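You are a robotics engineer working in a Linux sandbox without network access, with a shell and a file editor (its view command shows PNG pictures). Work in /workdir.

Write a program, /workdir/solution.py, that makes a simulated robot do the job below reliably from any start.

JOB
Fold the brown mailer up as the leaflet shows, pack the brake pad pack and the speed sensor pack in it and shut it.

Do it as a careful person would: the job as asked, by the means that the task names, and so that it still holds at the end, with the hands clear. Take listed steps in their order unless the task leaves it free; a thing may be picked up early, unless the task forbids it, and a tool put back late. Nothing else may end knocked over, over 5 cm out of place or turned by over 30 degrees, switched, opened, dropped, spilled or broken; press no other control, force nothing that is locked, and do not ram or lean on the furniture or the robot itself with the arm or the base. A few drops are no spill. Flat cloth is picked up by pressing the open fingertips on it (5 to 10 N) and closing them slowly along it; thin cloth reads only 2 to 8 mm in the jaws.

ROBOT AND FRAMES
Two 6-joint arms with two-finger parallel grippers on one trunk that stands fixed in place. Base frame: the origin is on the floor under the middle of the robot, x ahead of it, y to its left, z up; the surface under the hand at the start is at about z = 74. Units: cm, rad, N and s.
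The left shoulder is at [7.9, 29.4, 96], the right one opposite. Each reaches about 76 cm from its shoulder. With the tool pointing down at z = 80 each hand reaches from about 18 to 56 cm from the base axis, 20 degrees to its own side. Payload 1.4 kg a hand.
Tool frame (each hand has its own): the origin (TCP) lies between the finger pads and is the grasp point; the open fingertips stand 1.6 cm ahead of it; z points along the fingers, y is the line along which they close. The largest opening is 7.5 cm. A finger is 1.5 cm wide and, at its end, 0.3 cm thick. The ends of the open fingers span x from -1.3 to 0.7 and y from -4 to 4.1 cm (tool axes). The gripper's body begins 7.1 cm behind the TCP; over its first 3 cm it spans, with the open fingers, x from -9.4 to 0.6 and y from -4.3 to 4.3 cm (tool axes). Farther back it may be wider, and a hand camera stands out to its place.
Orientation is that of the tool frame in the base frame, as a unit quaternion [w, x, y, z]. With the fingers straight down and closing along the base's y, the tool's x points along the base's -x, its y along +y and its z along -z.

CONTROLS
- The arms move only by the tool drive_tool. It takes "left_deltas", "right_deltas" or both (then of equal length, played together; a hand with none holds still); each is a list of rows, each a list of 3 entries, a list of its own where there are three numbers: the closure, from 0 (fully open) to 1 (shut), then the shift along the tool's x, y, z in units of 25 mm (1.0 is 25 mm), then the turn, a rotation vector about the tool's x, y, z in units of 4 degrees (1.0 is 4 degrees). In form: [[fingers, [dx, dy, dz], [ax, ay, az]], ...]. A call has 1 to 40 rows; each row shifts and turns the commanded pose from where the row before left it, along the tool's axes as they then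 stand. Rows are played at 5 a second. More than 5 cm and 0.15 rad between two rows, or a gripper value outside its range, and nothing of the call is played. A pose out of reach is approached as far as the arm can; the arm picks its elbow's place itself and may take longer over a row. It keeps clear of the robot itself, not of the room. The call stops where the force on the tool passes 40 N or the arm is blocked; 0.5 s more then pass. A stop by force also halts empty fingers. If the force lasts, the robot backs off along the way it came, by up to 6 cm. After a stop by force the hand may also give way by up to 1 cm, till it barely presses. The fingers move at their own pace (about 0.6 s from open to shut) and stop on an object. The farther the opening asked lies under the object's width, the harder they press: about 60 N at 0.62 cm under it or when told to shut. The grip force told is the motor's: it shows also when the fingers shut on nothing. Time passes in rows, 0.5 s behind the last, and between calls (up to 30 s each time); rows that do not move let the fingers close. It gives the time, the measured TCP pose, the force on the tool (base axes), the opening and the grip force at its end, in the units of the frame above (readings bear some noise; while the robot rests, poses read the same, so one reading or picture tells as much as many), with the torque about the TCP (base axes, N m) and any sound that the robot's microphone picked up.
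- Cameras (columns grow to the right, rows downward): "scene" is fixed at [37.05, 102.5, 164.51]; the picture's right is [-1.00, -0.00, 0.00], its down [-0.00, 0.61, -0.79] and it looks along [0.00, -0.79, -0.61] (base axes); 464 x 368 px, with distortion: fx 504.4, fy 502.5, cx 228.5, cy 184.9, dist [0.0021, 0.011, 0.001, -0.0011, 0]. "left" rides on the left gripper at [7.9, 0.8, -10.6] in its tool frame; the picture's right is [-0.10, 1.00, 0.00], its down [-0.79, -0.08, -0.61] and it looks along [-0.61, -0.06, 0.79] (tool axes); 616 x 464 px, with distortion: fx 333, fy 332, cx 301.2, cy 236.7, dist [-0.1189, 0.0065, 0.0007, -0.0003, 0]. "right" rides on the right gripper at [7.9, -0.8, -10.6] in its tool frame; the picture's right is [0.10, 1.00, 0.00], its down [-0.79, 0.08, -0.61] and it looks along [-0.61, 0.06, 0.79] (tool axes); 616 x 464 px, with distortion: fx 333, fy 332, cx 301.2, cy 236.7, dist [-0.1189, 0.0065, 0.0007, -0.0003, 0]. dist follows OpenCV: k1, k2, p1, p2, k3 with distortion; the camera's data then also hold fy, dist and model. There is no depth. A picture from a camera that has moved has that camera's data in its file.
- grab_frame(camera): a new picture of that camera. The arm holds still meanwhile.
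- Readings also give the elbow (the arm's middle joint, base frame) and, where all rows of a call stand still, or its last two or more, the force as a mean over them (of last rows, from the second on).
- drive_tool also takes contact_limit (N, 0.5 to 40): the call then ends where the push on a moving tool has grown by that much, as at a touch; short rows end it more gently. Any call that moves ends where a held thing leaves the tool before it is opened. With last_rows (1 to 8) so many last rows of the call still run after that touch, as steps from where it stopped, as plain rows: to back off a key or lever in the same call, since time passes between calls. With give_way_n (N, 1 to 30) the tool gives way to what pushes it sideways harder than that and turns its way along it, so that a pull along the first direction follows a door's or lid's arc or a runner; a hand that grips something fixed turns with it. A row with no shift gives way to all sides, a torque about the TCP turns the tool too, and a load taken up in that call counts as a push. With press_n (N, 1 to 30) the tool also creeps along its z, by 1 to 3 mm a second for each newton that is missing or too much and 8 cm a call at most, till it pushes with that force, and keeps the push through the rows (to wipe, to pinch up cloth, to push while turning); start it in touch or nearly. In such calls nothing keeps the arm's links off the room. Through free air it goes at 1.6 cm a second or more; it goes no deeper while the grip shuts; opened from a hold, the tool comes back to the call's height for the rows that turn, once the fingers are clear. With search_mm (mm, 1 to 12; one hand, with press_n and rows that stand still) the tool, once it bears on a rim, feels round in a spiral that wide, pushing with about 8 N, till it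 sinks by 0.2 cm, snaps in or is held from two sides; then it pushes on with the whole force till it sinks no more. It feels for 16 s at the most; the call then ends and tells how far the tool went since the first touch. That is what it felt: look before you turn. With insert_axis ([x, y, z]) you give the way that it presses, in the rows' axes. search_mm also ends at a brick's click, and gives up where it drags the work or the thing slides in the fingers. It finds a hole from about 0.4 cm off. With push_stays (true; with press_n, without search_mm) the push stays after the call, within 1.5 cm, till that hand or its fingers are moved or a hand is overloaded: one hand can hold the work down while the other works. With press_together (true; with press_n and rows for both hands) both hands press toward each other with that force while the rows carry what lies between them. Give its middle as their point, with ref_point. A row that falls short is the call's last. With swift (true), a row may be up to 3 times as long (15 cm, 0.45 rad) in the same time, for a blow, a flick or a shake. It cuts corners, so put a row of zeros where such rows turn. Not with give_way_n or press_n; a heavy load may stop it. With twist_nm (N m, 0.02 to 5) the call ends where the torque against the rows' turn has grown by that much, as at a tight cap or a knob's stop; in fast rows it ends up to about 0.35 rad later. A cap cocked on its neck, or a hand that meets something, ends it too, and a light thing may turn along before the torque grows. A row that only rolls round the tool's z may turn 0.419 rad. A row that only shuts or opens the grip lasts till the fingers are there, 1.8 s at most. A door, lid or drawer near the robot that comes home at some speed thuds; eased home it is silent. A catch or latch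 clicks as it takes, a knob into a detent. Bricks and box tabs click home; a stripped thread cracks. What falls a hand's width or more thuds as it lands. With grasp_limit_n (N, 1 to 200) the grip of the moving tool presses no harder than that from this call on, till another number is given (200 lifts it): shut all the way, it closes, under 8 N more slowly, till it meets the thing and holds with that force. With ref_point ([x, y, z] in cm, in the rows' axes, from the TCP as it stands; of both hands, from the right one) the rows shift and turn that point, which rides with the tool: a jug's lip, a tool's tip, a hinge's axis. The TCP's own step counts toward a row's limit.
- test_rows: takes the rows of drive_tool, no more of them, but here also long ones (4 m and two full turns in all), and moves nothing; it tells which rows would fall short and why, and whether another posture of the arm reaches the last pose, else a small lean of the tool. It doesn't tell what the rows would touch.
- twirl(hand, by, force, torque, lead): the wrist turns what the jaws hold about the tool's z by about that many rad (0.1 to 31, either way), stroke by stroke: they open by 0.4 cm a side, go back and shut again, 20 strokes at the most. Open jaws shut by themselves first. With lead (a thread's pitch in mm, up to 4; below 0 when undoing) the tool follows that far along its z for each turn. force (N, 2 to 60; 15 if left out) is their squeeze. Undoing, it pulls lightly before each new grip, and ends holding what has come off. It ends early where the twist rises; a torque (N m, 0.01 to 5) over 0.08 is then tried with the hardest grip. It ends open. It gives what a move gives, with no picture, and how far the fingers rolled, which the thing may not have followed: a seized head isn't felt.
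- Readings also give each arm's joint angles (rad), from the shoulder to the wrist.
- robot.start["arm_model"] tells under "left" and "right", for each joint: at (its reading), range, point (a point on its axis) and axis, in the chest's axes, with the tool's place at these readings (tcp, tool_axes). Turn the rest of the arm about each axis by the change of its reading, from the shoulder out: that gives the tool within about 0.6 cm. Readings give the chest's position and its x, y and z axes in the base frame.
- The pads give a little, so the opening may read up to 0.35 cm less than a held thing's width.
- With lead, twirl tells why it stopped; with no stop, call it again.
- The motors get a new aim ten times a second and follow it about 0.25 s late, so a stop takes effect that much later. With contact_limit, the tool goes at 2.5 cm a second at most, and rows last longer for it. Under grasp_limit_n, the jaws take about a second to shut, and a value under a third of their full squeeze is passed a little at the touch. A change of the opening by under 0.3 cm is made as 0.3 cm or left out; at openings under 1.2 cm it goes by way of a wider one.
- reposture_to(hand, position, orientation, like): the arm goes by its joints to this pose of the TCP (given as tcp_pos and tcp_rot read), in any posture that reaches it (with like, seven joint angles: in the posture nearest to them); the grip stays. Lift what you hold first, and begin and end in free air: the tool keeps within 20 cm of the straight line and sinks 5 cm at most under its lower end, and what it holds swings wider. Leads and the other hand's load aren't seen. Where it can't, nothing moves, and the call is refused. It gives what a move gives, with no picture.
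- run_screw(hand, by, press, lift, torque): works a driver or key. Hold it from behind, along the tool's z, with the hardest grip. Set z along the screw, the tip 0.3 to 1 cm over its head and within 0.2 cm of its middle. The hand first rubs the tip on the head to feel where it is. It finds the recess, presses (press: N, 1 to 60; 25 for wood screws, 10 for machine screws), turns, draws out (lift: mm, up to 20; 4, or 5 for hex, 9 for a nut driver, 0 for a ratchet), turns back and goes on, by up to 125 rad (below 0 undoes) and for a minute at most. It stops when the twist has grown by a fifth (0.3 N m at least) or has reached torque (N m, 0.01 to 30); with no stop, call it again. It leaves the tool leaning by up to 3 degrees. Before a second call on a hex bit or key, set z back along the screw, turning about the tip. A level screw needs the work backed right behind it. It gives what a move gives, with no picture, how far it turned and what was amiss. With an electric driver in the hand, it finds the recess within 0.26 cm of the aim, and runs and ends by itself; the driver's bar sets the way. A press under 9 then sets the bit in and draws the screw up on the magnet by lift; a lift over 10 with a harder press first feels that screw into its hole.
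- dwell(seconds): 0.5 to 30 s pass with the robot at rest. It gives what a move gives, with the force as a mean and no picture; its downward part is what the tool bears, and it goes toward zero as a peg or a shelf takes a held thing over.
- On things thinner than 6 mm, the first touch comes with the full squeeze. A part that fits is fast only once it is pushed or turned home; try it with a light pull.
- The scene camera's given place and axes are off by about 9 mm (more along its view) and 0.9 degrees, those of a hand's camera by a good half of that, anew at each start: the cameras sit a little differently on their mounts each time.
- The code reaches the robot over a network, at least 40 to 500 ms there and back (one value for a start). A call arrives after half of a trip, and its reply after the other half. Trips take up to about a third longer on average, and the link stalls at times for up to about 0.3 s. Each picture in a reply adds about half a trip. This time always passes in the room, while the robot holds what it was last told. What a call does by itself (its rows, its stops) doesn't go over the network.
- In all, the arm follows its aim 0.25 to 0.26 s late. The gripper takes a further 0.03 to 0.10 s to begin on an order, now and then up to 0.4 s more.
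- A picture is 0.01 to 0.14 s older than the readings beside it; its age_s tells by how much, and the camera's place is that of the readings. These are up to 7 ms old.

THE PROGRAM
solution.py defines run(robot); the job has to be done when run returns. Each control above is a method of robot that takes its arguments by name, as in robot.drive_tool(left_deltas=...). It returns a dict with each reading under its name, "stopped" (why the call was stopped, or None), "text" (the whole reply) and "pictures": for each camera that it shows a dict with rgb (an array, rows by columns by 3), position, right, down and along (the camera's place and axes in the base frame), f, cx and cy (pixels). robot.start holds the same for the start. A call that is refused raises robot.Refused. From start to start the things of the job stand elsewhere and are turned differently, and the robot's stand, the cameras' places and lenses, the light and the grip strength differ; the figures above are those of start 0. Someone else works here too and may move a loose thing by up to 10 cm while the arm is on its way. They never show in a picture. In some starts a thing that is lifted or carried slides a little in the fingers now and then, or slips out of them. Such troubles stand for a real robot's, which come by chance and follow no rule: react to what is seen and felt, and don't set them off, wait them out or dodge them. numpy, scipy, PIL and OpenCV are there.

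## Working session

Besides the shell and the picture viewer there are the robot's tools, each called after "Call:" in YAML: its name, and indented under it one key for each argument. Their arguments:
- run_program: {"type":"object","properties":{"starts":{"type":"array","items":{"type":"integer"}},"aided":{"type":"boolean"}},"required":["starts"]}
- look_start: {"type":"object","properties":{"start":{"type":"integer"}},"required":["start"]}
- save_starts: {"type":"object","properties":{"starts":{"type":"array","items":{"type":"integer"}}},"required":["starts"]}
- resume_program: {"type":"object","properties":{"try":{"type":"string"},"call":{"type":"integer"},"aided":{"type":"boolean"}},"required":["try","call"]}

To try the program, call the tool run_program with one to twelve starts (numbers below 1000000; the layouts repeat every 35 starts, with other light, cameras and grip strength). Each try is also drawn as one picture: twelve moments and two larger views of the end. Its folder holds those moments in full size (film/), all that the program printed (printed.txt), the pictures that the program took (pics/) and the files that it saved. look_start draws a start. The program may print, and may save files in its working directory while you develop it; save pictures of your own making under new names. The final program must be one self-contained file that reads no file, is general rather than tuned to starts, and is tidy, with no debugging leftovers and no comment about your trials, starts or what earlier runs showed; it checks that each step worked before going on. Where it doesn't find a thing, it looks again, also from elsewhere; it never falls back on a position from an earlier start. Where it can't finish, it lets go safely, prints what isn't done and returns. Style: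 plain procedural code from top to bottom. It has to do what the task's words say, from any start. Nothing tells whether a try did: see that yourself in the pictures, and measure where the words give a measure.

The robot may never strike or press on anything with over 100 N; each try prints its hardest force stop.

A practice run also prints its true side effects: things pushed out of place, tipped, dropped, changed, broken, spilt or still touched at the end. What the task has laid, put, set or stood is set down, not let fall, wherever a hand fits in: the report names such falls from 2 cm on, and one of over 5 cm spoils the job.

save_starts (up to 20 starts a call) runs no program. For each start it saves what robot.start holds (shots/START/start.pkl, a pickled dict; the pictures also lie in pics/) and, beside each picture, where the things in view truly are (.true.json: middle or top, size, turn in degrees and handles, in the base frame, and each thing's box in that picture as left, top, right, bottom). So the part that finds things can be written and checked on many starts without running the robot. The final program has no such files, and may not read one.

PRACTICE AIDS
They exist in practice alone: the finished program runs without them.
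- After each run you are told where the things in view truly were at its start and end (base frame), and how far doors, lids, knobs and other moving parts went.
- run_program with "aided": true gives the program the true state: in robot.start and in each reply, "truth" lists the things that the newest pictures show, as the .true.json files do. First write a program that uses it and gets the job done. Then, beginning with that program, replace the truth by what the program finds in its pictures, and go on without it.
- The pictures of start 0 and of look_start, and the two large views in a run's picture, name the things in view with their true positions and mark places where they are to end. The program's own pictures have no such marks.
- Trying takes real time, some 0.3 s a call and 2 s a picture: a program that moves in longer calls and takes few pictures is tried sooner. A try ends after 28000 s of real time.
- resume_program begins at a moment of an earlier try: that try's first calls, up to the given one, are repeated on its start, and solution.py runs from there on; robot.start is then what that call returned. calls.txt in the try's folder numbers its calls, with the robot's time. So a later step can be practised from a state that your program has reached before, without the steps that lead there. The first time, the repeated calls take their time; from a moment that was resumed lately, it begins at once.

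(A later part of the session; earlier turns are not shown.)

```bash
cd /workdir && cat src/g_hands.py && cat src/j_place.py
```

```text
# ---------------------------------------------------------------- what every step needs

ALL = tuple(PANELS)
MARK = {1: "+", -1: "-"}


def posture_stop(hand, q):
    """The stop of an open hand at a posture that is given for the left arm, and mirrored for the right."""
    p, R = true_pose(hand, np.array(q) * [SIDE[hand], 1, 1, 1, SIDE[hand], SIDE[hand]])
    return stop(p + TIP * R[:, 2], R, JAW)


def withdraw(hands=HANDS, fully=False):
    """Takes hands to where they are out of the way and their cameras see the mailer; fully, to their shoulders."""
    for hand in hands:
        aside = np.clip(SIDE[hand] * S["box"][1], -25, 0) + np.clip(SIDE[hand] * S["box"][1] - 10, 0, 25) * hemmed_in(OTHER[hand])
        swing = min(0.45 + aside / 45, S[hand]["outmost"] - 0.27 * hemmed_in(hand), widest_swing(hand))
        rest = posture_stop(hand, [swing, -0.07, 1.6, 1.45, 0, 0] if fully or hemmed_in(hand) else [swing, 0.36, 1.85, 1.29, -1.03, 1.1])
        if np.linalg.norm(pose_of(hand)[0] - rest["tip"]) > 4:
            get_to(hand, rest)


def free_hands():
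    return [hand for hand in HANDS if np.linalg.norm(S[hand]["force"]) < 3]


def observe(worked=None, stir=1.0):
    """Brings the belief up to date with a picture from each hand that bears no load. Says whether they fit."""
    return track([look(hand) for hand in free_hands()], worked, stir)


def overlooks(point):
    """Ways for a hand to stand off a point so that its camera sees it past the chest; with what each costs."""
    return [(R, 1 + R[2, 2] + max(1 - gap_to_chest(to_room(point + R @ [4, 0, -13])) / 9, 0), -15 * R[:, 2])
            for R, _ in pokes([1, 0], range(0, 360, 30), (0, 25, 50), 0)]


def views_round(count):
    """Views of the mailer from postures that differ as much as they can."""
    views = []
    for hand in HANDS:
        withdraw([OTHER[hand]])
        way, taken = [stop([0, 2, 4], opening=JAW)], [S[hand]["q"]]
        goals = [in_room(plan, way)[0] for plan in rate(hand, way, overlooks(way[0]["tip"]), 999) if plan["score"] > 0.9 and gap_to_other(plan) > 6]
        postures = np.array([inverse(hand, goal["tip"], goal["R"])[0] for goal in goals])
        for _ in range(count if goals else 0):
            k = np.linalg.norm((postures[:, None] - taken) * [2, 2, 2, 1, 1, 0.4], axis=2).min(1).argmax()
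            taken.append(postures[k])
            if reaches(hand, goals[k]):
                views.append(look(hand))
    withdraw()
    return views


def go(plan, way):
    if not move(plan["hand"], in_room(plan, way)):
        raise Hitch("the %s hand was held up" % plan["hand"])


def approach(plan, first):
    """The chosen hand comes to a stop and makes sure from there where the mailer is."""
    travel(plan["hand"], in_room(plan, [first])[0])
    before = S["box"].copy()
    if not observe(stir=0.5) or np.abs((S["box"] - before) * [1, 1, 0.3]).max() > 2.5:
        raise Hitch("the mailer is not where it was")


def follow(plan, way):
    approach(plan, way[0])
    go(plan, way[1:])


def press(plan, force):
    """Sets a closed hand on its spot and keeps it pressing there."""
    follow(plan, [stop([0, 0, 4]), stop([0, 0, 1.1], exact=0.25), stop([0, 0, 0.3], step=0.3), stop([0, 0, 0.3], force=-force * UP)])
    if plan["hand"] in free_hands():
        raise Hitch("the %s hand cannot hold the mailer down" % plan["hand"])


def let_go(hand, opening=0.0):
    """Takes the load off a hand, opens it if asked, and draws it back along its fingers or upward."""
    tip, R = pose_of(hand)
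    move(hand, [stop(tip, R, S[hand]["asked"])])
    if opening:
        jaws(hand, opening, 3)
    away = -R[:, 2] if opening else unit(UP - R[:, 2])
    for back in (6.5 * away, 4 * away, 2 * (away + UP), 2 * away, 2 * UP):
        q, room = joints_for(hand, tip + back - TIP * R[:, 2], R)
        if room > 0 and gap_to_body(hand, q) > 1 and gap_to_other(standing(hand, q)) > min(gap_to_other(standing(hand)) - 0.5, 4):
            return move(hand, [stop(tip + back, R, S[hand]["asked"], step=2)])


def hands_off():
    """Sets down what is carried, and lets go of everything."""
    S.pop("hold", None)
    for hand in sorted(HANDS, key=lambda hand: np.linalg.norm(S[hand]["force"])):
        tip, R = pose_of(hand)
        if S[hand]["load"] and S[hand]["squeeze"] > 8:
            for height in np.arange(tip[2] - 1, TABLE, -1):
                lower = stop([*tip[:2], height], R, S[hand]["asked"], step=0.5, near=1.2)
                if joints_for(hand, lower["tip"] - TIP * R[:, 2], R)[1] < 0 or not move(hand, [lower]):
                    break
        S[hand]["load"] = 0.0
        if tip[2] < TABLE + 22:
            let_go(hand, np.clip(S[hand]["asked"] + 1.4, 3, JAW))


def take_stock(worked):
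    """Looks at what a step has done, if need be from other sides."""
    withdraw(free_hands())
    if not observe(worked):
        hands_off()
        anywhere = {name: range(0, 121, 8) for name in ALL[1:] if S["folds"][name] > 10}
        if not any(track(views_round(count), {**worked, **anywhere}, 2.0) for count in (3, 5)):
            raise Hitch("the mailer is not to be seen")


def achieve(what, done, step, worked=None, tries=4):
    """Repeats a step until the pictures show that it is done; worked names the creases that it bends."""
    outer, S["attempt"] = S["attempt"], 0
    while not done():
        attempt = S["attempt"]
        if attempt == tries:
            raise Hitch("could not " + what)
        try:
            step()
        except Hitch as hitch:
            print("%s: %s" % (what, hitch))
            hands_off()
        S["attempt"] = attempt + 1
        take_stock(worked or {})
        if S.get("hold") and not done():
            release()
            take_stock(worked or {})
        dev_step(what)
    S["attempt"] = outer


def riding(name, point, folds, **more):
    """A stop that rides on a panel."""
    R, t = folded(dict(S["folds"], **folds))[name]
    return stop(R @ np.asarray(point, float) + t, R, folds=folds, **more)


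# ---------------------------------------------------------------- where the mailer is folded

def corners_of(box, folds):
    R, t = placed(box, folds)
    return np.concatenate([np.c_[panel["corners"], 0 * panel["limits"]] @ R[k].T + t[k] for k, panel in enumerate(PANELS.values())])


def cleared(box):
    """A pose of the mailer, shifted as far as it takes to keep it off other things."""
    for _ in range(12):
        corners = corners_of(box, S["folds"])
        gaps = gap_to_things(corners)
        if gaps.min() > 1.5:
            break
        box = box + np.r_[unit(box[:2] - corners[gaps.argmin(), :2]), 0]
    return box


def change_to(goal):
    return np.r_[goal[:2] - S["box"][:2], wrap(goal[2] - S["box"][2])]


def near_to(goal, slack):
    return np.linalg.norm(change_to(goal) * [1, 1, 0.35]) < slack


def passage(change, count, pivot=(0, 0, 0)):
    """The mailer's poses on its way through a change of place and heading, turning about a point of its own."""
    def swing(heading):
        return np.r_[(turn("z", heading) @ pivot)[:2], 0]

    start = S["box"]
    first, last = start + swing(start[2]), start + change + swing(start[2] + change[2])
    poses = [first + (last - first) * t for t in np.linspace(0, 1, count)]
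    return [start] + [cleared(pose - swing(pose[2])) for pose in poses[1:]]


def room_for_walls(box):
    """How much room the hands have to raise the first walls of the blank at a pose: 1 is ample, 0 none."""
    kept = S["box"], S["packs"]
    S["box"], S["packs"] = box, {}
    plans = plan_walls()
    S["box"], S["packs"] = kept
    return min(plan["score"] for plan in plans) if plans else 0.0


MIDDLE = np.array([0, 6.0, 0])


def choose_places():
    """Picks the pose for the blank's first folds and the place for all the rest, and notes the room that these need."""
    places = GRID[(GRID[..., 0] > 37) & (GRID[..., 0] < 52) & (np.abs(GRID[..., 1]) < 25)][:, :2]
    inside, apart = S["inside"][cell(places)], S["apart"][cell(places)]
    middle = 20 * (int(hemmed_in("right")) - hemmed_in("left"))
    cost = np.abs(places[:, 0] - 41.5) / 2 + (places[:, 1] - middle) ** 2 / 25 + np.maximum(12 - inside, 0) ** 2 / 6 + np.maximum(17 - apart, 0) / 2
    S["home"], trials = np.r_[places[cost.argmin()], 0.6 * (places[cost.argmin(), 1] - middle) - 90], []
    for (x, y), room in zip(places, inside):
        for side in (1, -1) if x % 2 == y % 2 == 0 else ():
            box = np.array([x, y, 90 + 58 * side + 1.15 * y])
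            crowded = max(2.5 - gap_to_things(corners_of(box, FLAT)).min(), 0) + max(15 - room, 0)
            effort = np.abs(change_to(box) * [0.05, 0.05, 0.02]).sum() + np.linalg.norm(box[:2] - S["home"][:2]) / 5
            trials.append((crowded + effort + max(6 - side * y, 0) / 3, *box))
    best = 0.3
    for _, *box in sorted(trials)[:40:2]:
        room = room_for_walls(np.array(box)) if best < 0.85 else 0
        if room > best + 0.05:
            best, S["first"] = room, np.array(box)
    if "first" not in S:
        raise Hitch("could not find room to fold the mailer")
    middles = [pose[:2] + (turn("z", pose[2]) @ MIDDLE)[:2] for pose in passage(change_to(S["first"]), 9, MIDDLE)]
    S["needed"] = middles[2:] + [S["home"][:2] + [0, y] for y in (-3, 3, middle / 2)]


SPOTS = np.array([(x * side, y, 0) for x, y in ((18, 0), (12, 0), (11, 8), (11, -8), (5, -8), (4, 3), (9, 17), (4, 24), (3, 14)) for side in (1, -1)], float)


def plan_drag(poses):
    """Where two fingertips press on the blank to take it through some poses; or None."""
    places = np.array([origin + SPOTS @ B.T for origin, B in map(box_frame, poses)])
    lying = np.min([gap for _, gap in gaps_to_card(SPOTS, S["folds"])], 0) < 0.6
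    borne, options = lying & (S["inside"][cell(places)].min(0) > 2.5), []
    across = places[..., 1].mean(0) - places[:, borne, 1].mean()
    for hand in HANDS:
        options.append(holds([(*spot, abs(SIDE[hand] * y - 13) / 40) for spot, y in zip(SPOTS[borne], across[borne]) if SIDE[hand] * y > 4], (0, 15, 28)))
    way = [stop([0, 0, 0.3], force=-7 * UP, box=pose, touch=ALL) for pose in poses]
    plan = all(options) and best_plan(way, options[0], way, options[1], hands=["left"])
    return plan if plan and plan["score"] > 0.2 else None


def drag_blank(goal):
    """Two fingertips press on the blank and slide it toward a pose, as far as they can in one stroke."""
    change = change_to(goal)
    shares = [(shift, min(turning, 75 / max(abs(change[2]), 1))) for shift in (1, 0.6, 0.3, 0) for turning in (1, 0.6, 0.3, 0.15, 0)]
    for shift, turning in sorted(shares, key=lambda s: np.abs(change * [1 - s[0], 1 - s[0], 0.3 - 0.3 * s[1]]).sum())[:-1]:
        poses = passage(change * [shift, shift, turning], 6, MIDDLE)
        plan = plan_drag(poses)
        if plan:
            break
    else:
        raise Hitch("the hands cannot both reach the blank")
    dev_plan(plan)
    plans, aims = sorted((plan, plan["other"]), key=lambda plan: -gap_to_other(plan)), {}
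    for plan in plans:
        approach(plan, stop([0, 0, 5]))
    for plan in plans:
        go(plan, [stop([0, 0, 1.2]), stop([0, 0, 0.3], step=0.3), stop([0, 0, 0.3], force=-7 * UP)])
    rows = int(np.abs(change * [shift, shift, 0.3 * turning]).sum() / 5) + 2
    for plan in plans:
        way = in_room(plan, [stop([0, 0, 0.3], box=pose, rows=rows) for pose in poses])
        for before, after in zip(way[:-1], way[1:]):
            step = after["tip"] - before["tip"]
            after["force"] = np.r_[4.2 * step / (np.linalg.norm(step) + 0.2) - 7 * UP, 0, 0, 0]
        aims[plan["hand"]] = against_friction(plan["hand"], route_through(plan["hand"], way[1:]))
    play(aims)
    S["box"] = poses[-1]
    for hand in HANDS:
        let_go(hand)
```

```bash
cd /workdir && for d in runs/17[12]_* runs/159_*; do echo "== $d: $(grep -E 'HEARD|MARK (lock|raise a side)' $d/log.txt | sed -E 's/MARK //; s/ call [0-9]+//; s/HEARD//' | tr '\n' ';' | cut -c1-330)"; done; sed -n 140,200p src/a_arm.py
```

```text
== runs/171_start208: t869 raise a side wall;t878 raise a side wall;t976 raise a side wall;t992 lock a side wall;t992 lock a side wall;t992 lock a side wall;t992 lock a side wall;t992 lock a side wall;t992 lock a side wall;
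== runs/171_start72: t745 raise a side wall;t804 raise a side wall;t907 lock a side wall;t996  click, click;t1020 lock a side wall;t1097  click, click;t1126 lock a side wall;
== runs/171_start73: t536 raise a side wall;t596 raise a side wall;t682  click, click;t706 lock a side wall;t770  click, click;t792 lock a side wall;
== runs/171_start74: t835 raise a side wall;t898 raise a side wall;t1102 lock a side wall;t1193 lock a side wall;t1285  click, click;t1310 lock a side wall;t1393  click, click;t1422 lock a side wall;
== runs/171_start75: t627 raise a side wall;t686 raise a side wall;t798  click, click;t822 lock a side wall;t907  click, click;t931 lock a side wall;
== runs/171_start77: t631 raise a side wall;t684 raise a side wall;t756  click, click;t777 lock a side wall;t871  click, click;t896 lock a side wall;
== runs/171_start79: t572 raise a side wall;t629 raise a side wall;t710  click, click;t737 lock a side wall;t822  click, click;t843 lock a side wall;
== runs/171_start80: t649 raise a side wall;t707 raise a side wall;t796  click, click;t818 lock a side wall;t918  click, click;t943 lock a side wall;
== runs/171_start81: t722 raise a side wall;t784 raise a side wall;t901  click, click;t925 lock a side wall;t1035  click, click;t1059 lock a side wall;
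== runs/172_start201: t854 raise a side wall;t862 raise a side wall;t957 raise a side wall;t1064 lock a side wall;t1064 lock a side wall;t1135  click, click;t1163 lock a side wall;t1163 lock a side wall;t1261  click, click;t1286 lock a side wall;
== runs/172_start208: t875 raise a side wall;t884 raise a side wall;t979 raise a side wall;t1075  click, click;t1098 lock a side wall;t1098 lock a side wall;t1212  click, click;t1232 lock a side wall;
== runs/172_start243: t900 raise a side wall;t909 raise a side wall;t1012 raise a side wall;t1140  click, click;t1162 lock a side wall;t1162 lock a side wall;t1281  click, click;t1302 lock a side wall;
== runs/172_start82: t726 raise a side wall;t790 raise a side wall;t894  click, click;t918 lock a side wall;t1014  click, click;t1039 lock a side wall;
== runs/172_start84: t583 raise a side wall;t636 raise a side wall;t732  click, click;t756 lock a side wall;t816  click, click;t842 lock a side wall;
== runs/172_start85: t758 raise a side wall;t815 raise a side wall;t909  click, click;t931 lock a side wall;t1006  click, click;t1030 lock a side wall;
== runs/172_start86: t609 raise a side wall;t663 raise a side wall;t760  click, click;t787 lock a side wall;t901  click, click;t923 lock a side wall;
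== runs/172_start87: t600 raise a side wall;t661 raise a side wall;t758  click, click;t780 lock a side wall;t852  click, click;t874 lock a side wall;
== runs/172_start88: t624 raise a side wall;t686 raise a side wall;t790  click, click;t815 lock a side wall;t907  click, click;t934 lock a side wall;
== runs/159_start43: 
== runs/159_start47: t602 raise a side wall;t658 raise a side wall;t740  click, click;t764 lock a side wall;t855  click, click;t880 lock a side wall;
== runs/159_start49: t652 raise a side wall;t713 raise a side wall;t824 lock a side wall;t899  click, click;t923 lock a side wall;t1016  click, click;t1039 lock a side wall;
== runs/159_start50: t763 raise a side wall;t825 raise a side wall;t930  click, click;t954 lock a side wall;t1085  click, click;t1110 lock a side wall;
== runs/159_start51: t637 raise a side wall;t694 raise a side wall;t778  click, click;t803 lock a side wall;t874  click, click;t900 lock a side wall;
== runs/159_start52: t606 raise a side wall;t667 raise a side wall;t761  click, click;t784 lock a side wall;t864  click, click;t887 lock a side wall;
== runs/159_start53: t598 raise a side wall;t657 raise a side wall;t752  click, click;t776 lock a side wall;t866  click, click;t893 lock a side wall;
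== runs/159_start54: t609 raise a side wall;t663 raise a side wall;t745  click, click;t766 lock a side wall;t876  click, click;t898 lock a side wall;
== runs/159_start55: t623 raise a side wall;t678 raise a side wall;t764  click, click;t792 lock a side wall;t855  click, click;t880 lock a side wall;
== runs/159_start56: t692 raise a side wall;t752 raise a side wall;t859  click, click;t883 lock a side wall;t959  click, click;t982 lock a side wall;
== runs/159_start57: t1251 raise a side wall;t1318 raise a side wall;t1406  click, click;t1429 lock a side wall;t1526  click, click;t1549 lock a side wall;
== runs/159_start58: t702 raise a side wall;t762 raise a side wall;t865  click, click;t890 lock a side wall;t999  click, click;t1027 lock a side wall;
    foot, lean = np.array([6, 30 * SIDE[hand], 92.0]), spin(errors[19:22])
    q, room = inverse(hand, foot + (p - errors[16:19] - foot) @ lean, lean.T @ R)
    q = q - deflection(q - deflection(q, errors), errors)
    return q, np.minimum(room, ([1.536, 1.536, 2.06] - abs(q[..., 3:])).min(-1))


def effort(hand, q, force):
    """How far the motors have to aim beyond any number of postures for the fingertips to push with a force and a torque."""
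    if not np.any(force):
        return 0 * q
    (p, R), (moved, turned) = forward(hand, q[..., None, :]), forward(hand, q[..., None, :] + 1e-5 * np.eye(6))
    twist = (turned @ np.swapaxes(R, -1, -2))[..., [2, 0, 1], [1, 2, 0]]
    return ((moved - p + TIP * (turned - R)[..., 2]) @ force[:3] / 100 + twist @ force[3:]) / 1e-5 / STIFFNESS


def listen(reply):
    S["clicks"] += str(reply.get("heard")).count("click")
    return reply


def take_readings(reply):
    S["reply"] = listen(reply)
    for hand in HANDS:
        arm, j, side = S[hand], reply[hand + "_joint angles"], SIDE[hand]
        arm["q"] = np.array([-side * j[0], j[1], j[3], j[4], side * (j[5] - np.pi / 2), side * j[6]])
        arm["opening"], arm["squeeze"] = reply[hand + "_opening"], reply[hand + "_finger_force"]
        arm.setdefault("aim", arm["q"].copy())
        arm.setdefault("asked", arm["opening"])
        pull = arm["aim"] - arm["q"] - effort(hand, arm["q"], arm["force"])
        arm["lag"] = np.clip(pull / drag(arm["q"], pull), -1, 1)


def set_up(robot):
    S.clear()
    S.update(robot=robot, box=np.array([200.0, 0, 0]), home=np.array([43.0, 0, -90]), folds=dict(FLAT), packs={}, clicks=0, fixed={}, attempt=0,
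             inside=np.full(GRID.shape[:2], 99.0), apart=np.full(GRID.shape[:2], 99.0),
             spread=np.diag(np.r_[np.zeros(FOLDS.stop), ERROR_SPREAD, ERROR_SPREAD] ** 2))
    for hand in HANDS:
        S[hand] = {"errors": ERROR_MEAN.copy(), "force": np.zeros(6), "load": 0.0, "whites": [], "outmost": 2.0, "bumps": []}
    take_readings(robot.start)


def pose_of(hand):
    """Where the fingertips truly are, and the tool's axes."""
    p, R = true_pose(hand, S[hand]["q"], S[hand]["lag"])
    return p + TIP * R[:, 2], R


def rows_for(aims):
    """For each hand, the rows that take it through its list of (motor aim, opening), and the aims before and after each row."""
    count = max(len(steps) for steps in aims.values())
    steps = {hand: [(S[hand]["aim"], None)] + list(s) + [s[-1]] * (count - len(s)) for hand, s in aims.items()}
    rows, ends = {hand: [] for hand in aims}, {hand: [s[0]] for hand, s in steps.items()}
    for k in range(count):
        parts = 1
        for hand, s in steps.items():
            (p0, R0), (p1, R1) = forward(hand, s[k][0]), forward(hand, s[k + 1][0])
            parts = max(parts, int(max(np.linalg.norm(p1 - p0) / 4.6, np.linalg.norm(unspin(R0.T @ R1)) / 0.14)) + 1)
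        for hand, s in steps.items():
            between, closure = np.linspace(s[k][0], s[k + 1][0], parts + 1), float(np.clip(1 - s[k + 1][1] / JAW, 0, 1))
            for q0, q1 in zip(between[:-1], between[1:]):
```

```bash
cd /workdir && for d in runs/1[3-7][0-9]_*; do [ -f $d/log.txt ] && grep -E 'HEARD|MARK lock' $d/log.txt | awk -v d=$d '{ if ($2=="HEARD") {s=s " " $3 $4} else {s=s " |"} } END {if (s!="" && s!=" click,click | click,click |") print d, s}'; done; echo; for r in 171_start74 171_start72 159_start49 172_start201; do echo == $r; awk '/MARK raise a side/{buf=""} {buf=buf "\n" $0} /DONE fold_sides/{print buf}' runs/$r/log.txt | cut -c1-190 | head -32; done
```

```text
runs/147_start26  click,click | | click,click |
runs/147_start33  click,click | | click,click |
runs/151_start68  click,click | | click,click |
runs/152_start103  | click,click | | click,click |
runs/152_start96  click,click | | click,click |
runs/153_start44  | | | | | |
runs/158_start44  | click,click | click,click |
runs/159_start49  | click,click | click,click |
runs/163_start118  | | | | | |
runs/163_start131  | | | | click,click | | | click,click |
runs/163_start173  | click,click | | click,click |
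runs/166_start118  | click,click | | click,click |
runs/166_start166  click,click | | click,click |
runs/171_start208  | | | | | |
runs/171_start72  | click,click | click,click |
runs/171_start74  | | click,click | click,click |
runs/172_start201  | | click,click | | click,click |
runs/172_start208  click,click | | click,click |
runs/172_start243  click,click | | click,click |

== 171_start74

t898 MARK raise a side wall call 357
t912 plan right 0.93 [0.  0.5 0. ] tilt40 az90 | [0. 0. 0.] tilt90 az-40
t919  obs363 lr 0.89  [ 41.9  -4.  -91.6] err[-1.1 -0.2 -0.3] top-=1/5 
t935  obs371 r 0.88  [ 41.7  -3.2 -92.1] err[-0.5 -0.2 -0.4] top-=1/5 
t985 STOP row 5 (right hand): the held thing left the tool 
t1102  obs453 lr 0.94  [ 41.   -2.2 -91.5] err[-1.3 -0.3 -0.1] top-=1/5 fe+=95/90 inner+=99/107 
t1102 MARK lock a side wall call 453
t1102 plan left 1.00 [0. 0. 0.] tilt90 az90 
t1114  obs456 lr 0.90  [ 41.   -2.1 -91.7] err[-1.3 -0.3 -0.4] fe+=94/90 top+=75/70 inner+=100/107 
t1142  obs472 lr 0.77  [ 43.8  -6.4 -93.4] err[-1.1 -0.3  0.3] top+=75/53 inner+=102/60 outer+=88/51 fe+=94/89 top-=1/5 
t1142 MARK bring the box home call 472
t1142 plan right 1.00 [0.  0.5 0. ] tilt40 az90 | [0. 0. 0.] tilt90 az-40
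t1150  obs475 lr 0.79  [ 43.9  -6.3 -93.7] err[-1.  -0.3 -0. ] top-=2/5 inner+=104/60 fe+=94/89 
t1169  obs484 r 0.39 LOST [ 43.9  -6.3 -93.7] err[-1.1 -0.4 -2.7] inner+=104/60 top-=2/5 top+=76/53 fe+=94/89 outer+=87/51 
t1169 ! lock a side wall: the mailer is not where it was
t1193  obs494 lr 0.92  [ 43.8  -6.2 -90.7] err[-1.1 -0.3  0.2] fe+=93/89 
t1193 MARK lock a side wall call 494
t1193 plan right 1.00 [0. 0. 0.] tilt40 az90 | [0. 0. 0.] tilt90 az-40
t1202  obs497 lr 0.90  [ 43.9  -6.2 -90.9] err[-1.1 -0.3 -0.1] inner+=57/60 
t1217  obs504 r 0.91  [ 44.1  -6.2 -90.2] err[-1.  -0.4 -0.7] top+=56/53 inner+=56/60 
t1285 HEARD click, click
t1310  obs552 lr 0.95  [ 43.7  -5.6 -90.3] err[-1.1 -0.3 -0. ] top+=58/80 inner+=116/99 be+=83/90 
t1310 MARK lock a side wall call 552
t1310 plan left 0.90 [0.  0.5 0. ] tilt40 az90 | [0. 0. 0.] tilt30 az90
t1322  obs555 lr 0.85  [ 44.1  -5.6 -90.3] err[-0.7 -0.3 -0. ]  
t1334  obs560 l 0.87  [ 44.4  -5.8 -90.3] err[-0.1 -0.7  0. ]  
t1384 STOP row 5 (left hand): the held thing left the tool 
t1393 STOP row 4 (left hand): the held thing left the tool 
t1393 HEARD click, click
t1422  obs610 lr 0.95  [ 43.5  -6.3 -89.3] err[-1.  -0.3 -0. ] top-=62/84 fe-=94/90 
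t1422 MARK lock a side wall call 610
== 171_start72

t804 MARK raise a side wall call 364
t817 plan right 0.70 [0.  0.5 0. ] tilt35 az90 | [0. 0. 0.] tilt90 az-40
t822  obs370 lr 0.93  [ 39.2   0.5 -88.9] err[-0.2 -0.2 -0.4]  
t835  obs376 r 0.83  [ 39.1   0.9 -88.9] err[ 0.3 -0.1 -0.8]  
t878 STOP row 4 (right hand): the held thing left the tool 
t883 STOP row 3 (right hand): the held thing left the tool 
t885 STOP row 2 (right hand): the held thing left the tool 
t885 ! lock a side wall: the right hand was held up
t907  obs423 lr 0.90  [ 38.5   1.7 -91.9] err[-0.2 -0.1 -0.3] top+=63/70 be+=84/90 
t907 MARK lock a side wall call 423
t907 plan left 1.00 [0. 0. 0.] tilt90 az90 
t918  obs426 lr 0.92  [ 38.3   1.8 -91.8] err[-0.4  0.  -0.2] top+=65/70 be+=83/90 
t943  obs440 lr 0.98  [ 41.1  -0.1 -90.2] err[-0.1 -0.1 -0.1] top+=62/70 inner+=110/106 be+=83/90 
t943 MARK bring the box home call 440
t943 plan right 0.58 [0.  0.5 0. ] tilt45 az90 | [0. 0. 0.] tilt90 az-40
t952  obs443 lr 0.93  [ 41.1  -0.1 -90.5] err[-0.1 -0.2 -0.4] top+=66/70 
t970  obs452 r 0.83  [ 41.4  -0.4 -90.3] err[ 0.1 -0.5 -0.3] outer-=41/35 top+=66/70 inner+=109/105 be+=84/90 
t984 STOP row 4 (right hand): the held thing left the tool 
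t990 STOP row 5 (right hand): the held thing left the tool 
t996 HEARD click, click
t1020  obs477 lr 0.97  [ 41.3   0.2 -91.4] err[-0.1 -0.2 -0.1] top+=70/82 inner+=105/97 
t1020 MARK lock a side wall call 477
t1020 plan left 0.79 [0.  0.5 0. ] tilt45 az90 | [0.  0.5 0. ] tilt35 az90
t1030  obs480 lr 0.93  [ 41.5   0.1 -91.4] err[ 0.1 -0.2 -0.1]  
t1046  obs489 l 0.79  [ 41.9  -0.  -91.7] err[ 0.5 -0.3 -0.4]  
t1079 STOP row 1 (left hand): the held thing left the tool 
t1082 STOP row 4 (left hand): the held thing left the tool 
t1090 STOP row 5 (left hand): the held thing left the tool 
t1097 STOP row 5 (left hand): the held thing left the tool 
t1097 HEARD click, click
t1126  obs535 lr 0.85  [ 41.7  -0.3 -92.3] err[-0.  -0.1 -0.2] wing-=4/0 top-=73/86 fe-=94/90 inner-=103/94 
== 159_start49

t713 MARK raise a side wall call 310
t726 plan right 0.89 [0.  0.5 0. ] tilt40 az90 | [0. 0. 0.] tilt90 az-40
t731  obs316 lr 0.92  [ 41.  -1. -92.] err[ 0.2  0.1 -0.2]  
t748  obs325 r 0.86  [ 41.1  -0.7 -91.4] err[ 0.7 -0.  -0.2] top+=1/5 
t780 STOP row 4 (right hand): the held thing left the tool 
t793 STOP row 6 (right hand): the held thing left the tool 
t800 STOP row 6 (right hand): the held thing left the tool 
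t801 STOP row 2 (right hand): the held thing left the tool 
t801 ! lock a side wall: the right hand was held up
t806 STOP row 1 (right hand): the held thing left the tool 
t824  obs372 lr 0.96  [ 40.5   0.  -91.9] err[ 0.3  0.  -0. ] inner+=101/108 fe+=95/90 be+=81/90 
t824 MARK lock a side wall call 372
t824 plan right 0.86 [0.  0.5 0. ] tilt40 az90 | [0. 0. 0.] tilt90 az-40
t834  obs375 lr 0.91  [ 40.4   0.1 -92.1] err[ 0.2  0.1 -0.2] top+=74/70 inner+=101/108 
t848  obs380 r 0.85  [ 40.9  -0.4 -89.8] err[ 0.3  0.  -0.8] be-=88/85 top+=74/70 inner+=103/107 fe+=96/90 be+=81/90 
t866 STOP row 7 (right hand): the held thing left the tool 
t899 HEARD click, click
t923  obs415 lr 0.96  [ 40.8   0.1 -90.4] err[ 0.4 -0.  -0. ] top+=58/80 fe+=96/90 inner+=116/99 
t923 MARK lock a side wall call 415
t923 plan left 0.78 [0.  0.5 0. ] tilt45 az90 | [0.  0.5 0. ] tilt35 az90
t934  obs418 lr 0.91  [ 40.9   0.1 -90.3] err[ 0.5 -0.   0.1]  
t951  obs427 l 0.80  [ 41.1  -0.  -90.7] err[ 0.8  0.1 -0.5]  
t997 STOP row 6 (left hand): the held thing left the tool 
t1016 HEARD click, click
t1039  obs477 lr 0.91  [ 41.4  -0.9 -92.5] err[ 0.4  0.  -0.1] top-=72/80 fe-=94/90 inner-=103/99 
t1039 MARK lock a side wall call 477
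t1039 DONE fold_sides front=89 back=90 lid=3 fe+=90 be+=90 outer+=90 top+=82 inner+=98 fe-=90 be-=90 outer-=90 top-=82 inner-=98
== 172_start201

t957 MARK raise a side wall call 423
t972 plan right 0.58 [0.  0.5 0. ] tilt40 az90 | [0. 0. 0.] tilt90 az-40
t979  obs430 lr 0.80  [ 46.4  18.4 247.1] err[ 0.2  0.1 -0.2] top-=2/6 fe+=100/96 
t998  obs439 r 0.80  [ 46.6  18.1 246.2] err[ 1.  -0.3 -0.9] top-=2/6 
t1037 STOP row 6 (right hand): the held thing left the tool 
t1044 STOP row 5 (right hand): the held thing left the tool 
t1045 STOP row 2 (right hand): the held thing left the tool 
t1045 ! lock a side wall: the right hand was held up
t1064  obs487 lr 0.82  [ 45.8  19.8 246.1] err[ 0.2  0.  -0.5] top-=2/6 top+=71/78 fe+=100/90 
t1064 MARK lock a side wall call 487
t1064 home [  46.   18. -115.] 0.6041121914718569
t1064 ! lock a side wall: the hands need more room for this
t1064  obs489 lr 0.80  [ 45.9  19.9 246.2] err[ 0.3  0.  -0.4] top+=71/78 fe+=100/90 
t1064 MARK lock a side wall call 489
t1064 plan left 1.00 [0. 0. 0.] tilt90 az90 
t1079  obs493 lr 0.75  [ 45.8  20.1 246.3] err[ 0.2  0.3 -0.3] fe+=100/90 top+=72/78 inner+=105/102 be+=99/90 
t1105  obs510 lr 0.85  [ 46.1  17.7 244.5] err[ 0.3  0.2 -0.5] top+=73/78 fe+=100/90 
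t1105 MARK bring the box home call 510
t1105 plan right 0.52 [0.  0.5 0. ] tilt45 az90 | [0. 0. 0.] tilt90 az-40
t1113  obs513 lr 0.84  [ 46.1  17.7 244.5] err[ 0.3  0.2 -0.5] fe+=100/90 
t1129  obs522 r 0.65  [ 45.8  17.2 244.5] err[-0.2 -0.3 -0.9] fe+=100/90 be+=100/90 
t1135 HEARD click, click
t1163  obs538 lr 0.85  [ 46.4  18.4 243.8] err[ 0.3 -0.1 -0.6] top+=83/80 fe+=99/90 
t1163 MARK lock a side wall call 538
t1163 home [  44.   12. -107.] 0.8206347332751284
t1163 ! lock a side wall: the hands need more room for this
t1163  obs540 lr 0.87  [ 46.4  18.4 243.8] err[ 0.3 -0.  -0.7]  
t1163 MARK lock a side wall call 540
t1163 plan left 1.00 [0. 0. 0.] tilt90 az90 
t1180  obs544 lr 0.89  [ 46.4  18.6 243.8] err[ 0.2  0.2 -0.8]  
t1207  obs561 lr 0.92  [ 43.9  11.7 252.6] err[ 0.2  0.  -0.7]  
```

```bash
cd /workdir && sed -n '385,468p' runs/175_start2027/calls.txt | awk '{printf "%s:%s%s ", $1, $2, ($4=="grab_frame"?"G":"")}'; ls runs/175_start2027/pics | tail -42 | grep png | tr '\n' ' '; ls runs/175_start2027
```

```text
385:751.3 386:752.1 387:753.3 388:754.1 389:755.0 390:755.8 391:757.2 392:758.0 393:758.9 394:759.7 395:760.5 396:761.9 397:763.5 398:764.4 399:765.8 400:766.7 401:767.5 402:768.3 403:769.1 404:770.8 405:772.8 406:774.4 407:776.0 408:777.6 409:779.9 410:782.0 411:782.8 412:784.2 413:785.6 414:786.5 415:787.9 416:789.3 417:797.8 418:804.7 419:804.8G 420:805.0G 421:813.5 422:813.8G 423:814.0G 424:816.0 425:816.8 426:817.6 427:818.4 428:819.3 429:820.9 430:822.7 431:831.2 432:831.3G 433:832.5 434:833.3 435:834.9 436:836.9 437:838.3 438:840.3 439:841.7 440:844.3 441:845.7 442:847.5 443:848.7 444:850.9 445:852.5 446:855.0 447:857.0 448:858.8 449:861.3 450:863.6 451:865.7 452:868.1 453:869.8 454:871.4 455:872.8 456:875.1 457:876.9 458:879.9 459:881.3 460:882.9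 461:884.3 462:886.8 463:888.9 464:891.5 465:893.8 466:895.8 467:897.8 468:900.1 539_right.png 541_left.png 542_right.png 552_right.png 610_left.png 611_right.png 613_left.png 614_right.png 623_right.png 678_left.png 679_right.png 681_left.png 682_right.png 693_right.png 751_left.png 752_right.png 754_left.png 755_right.png 764_right.png 820_left.png 821_right.png calls.txt
film
film.png
pics
printed.txt
solution.py
```

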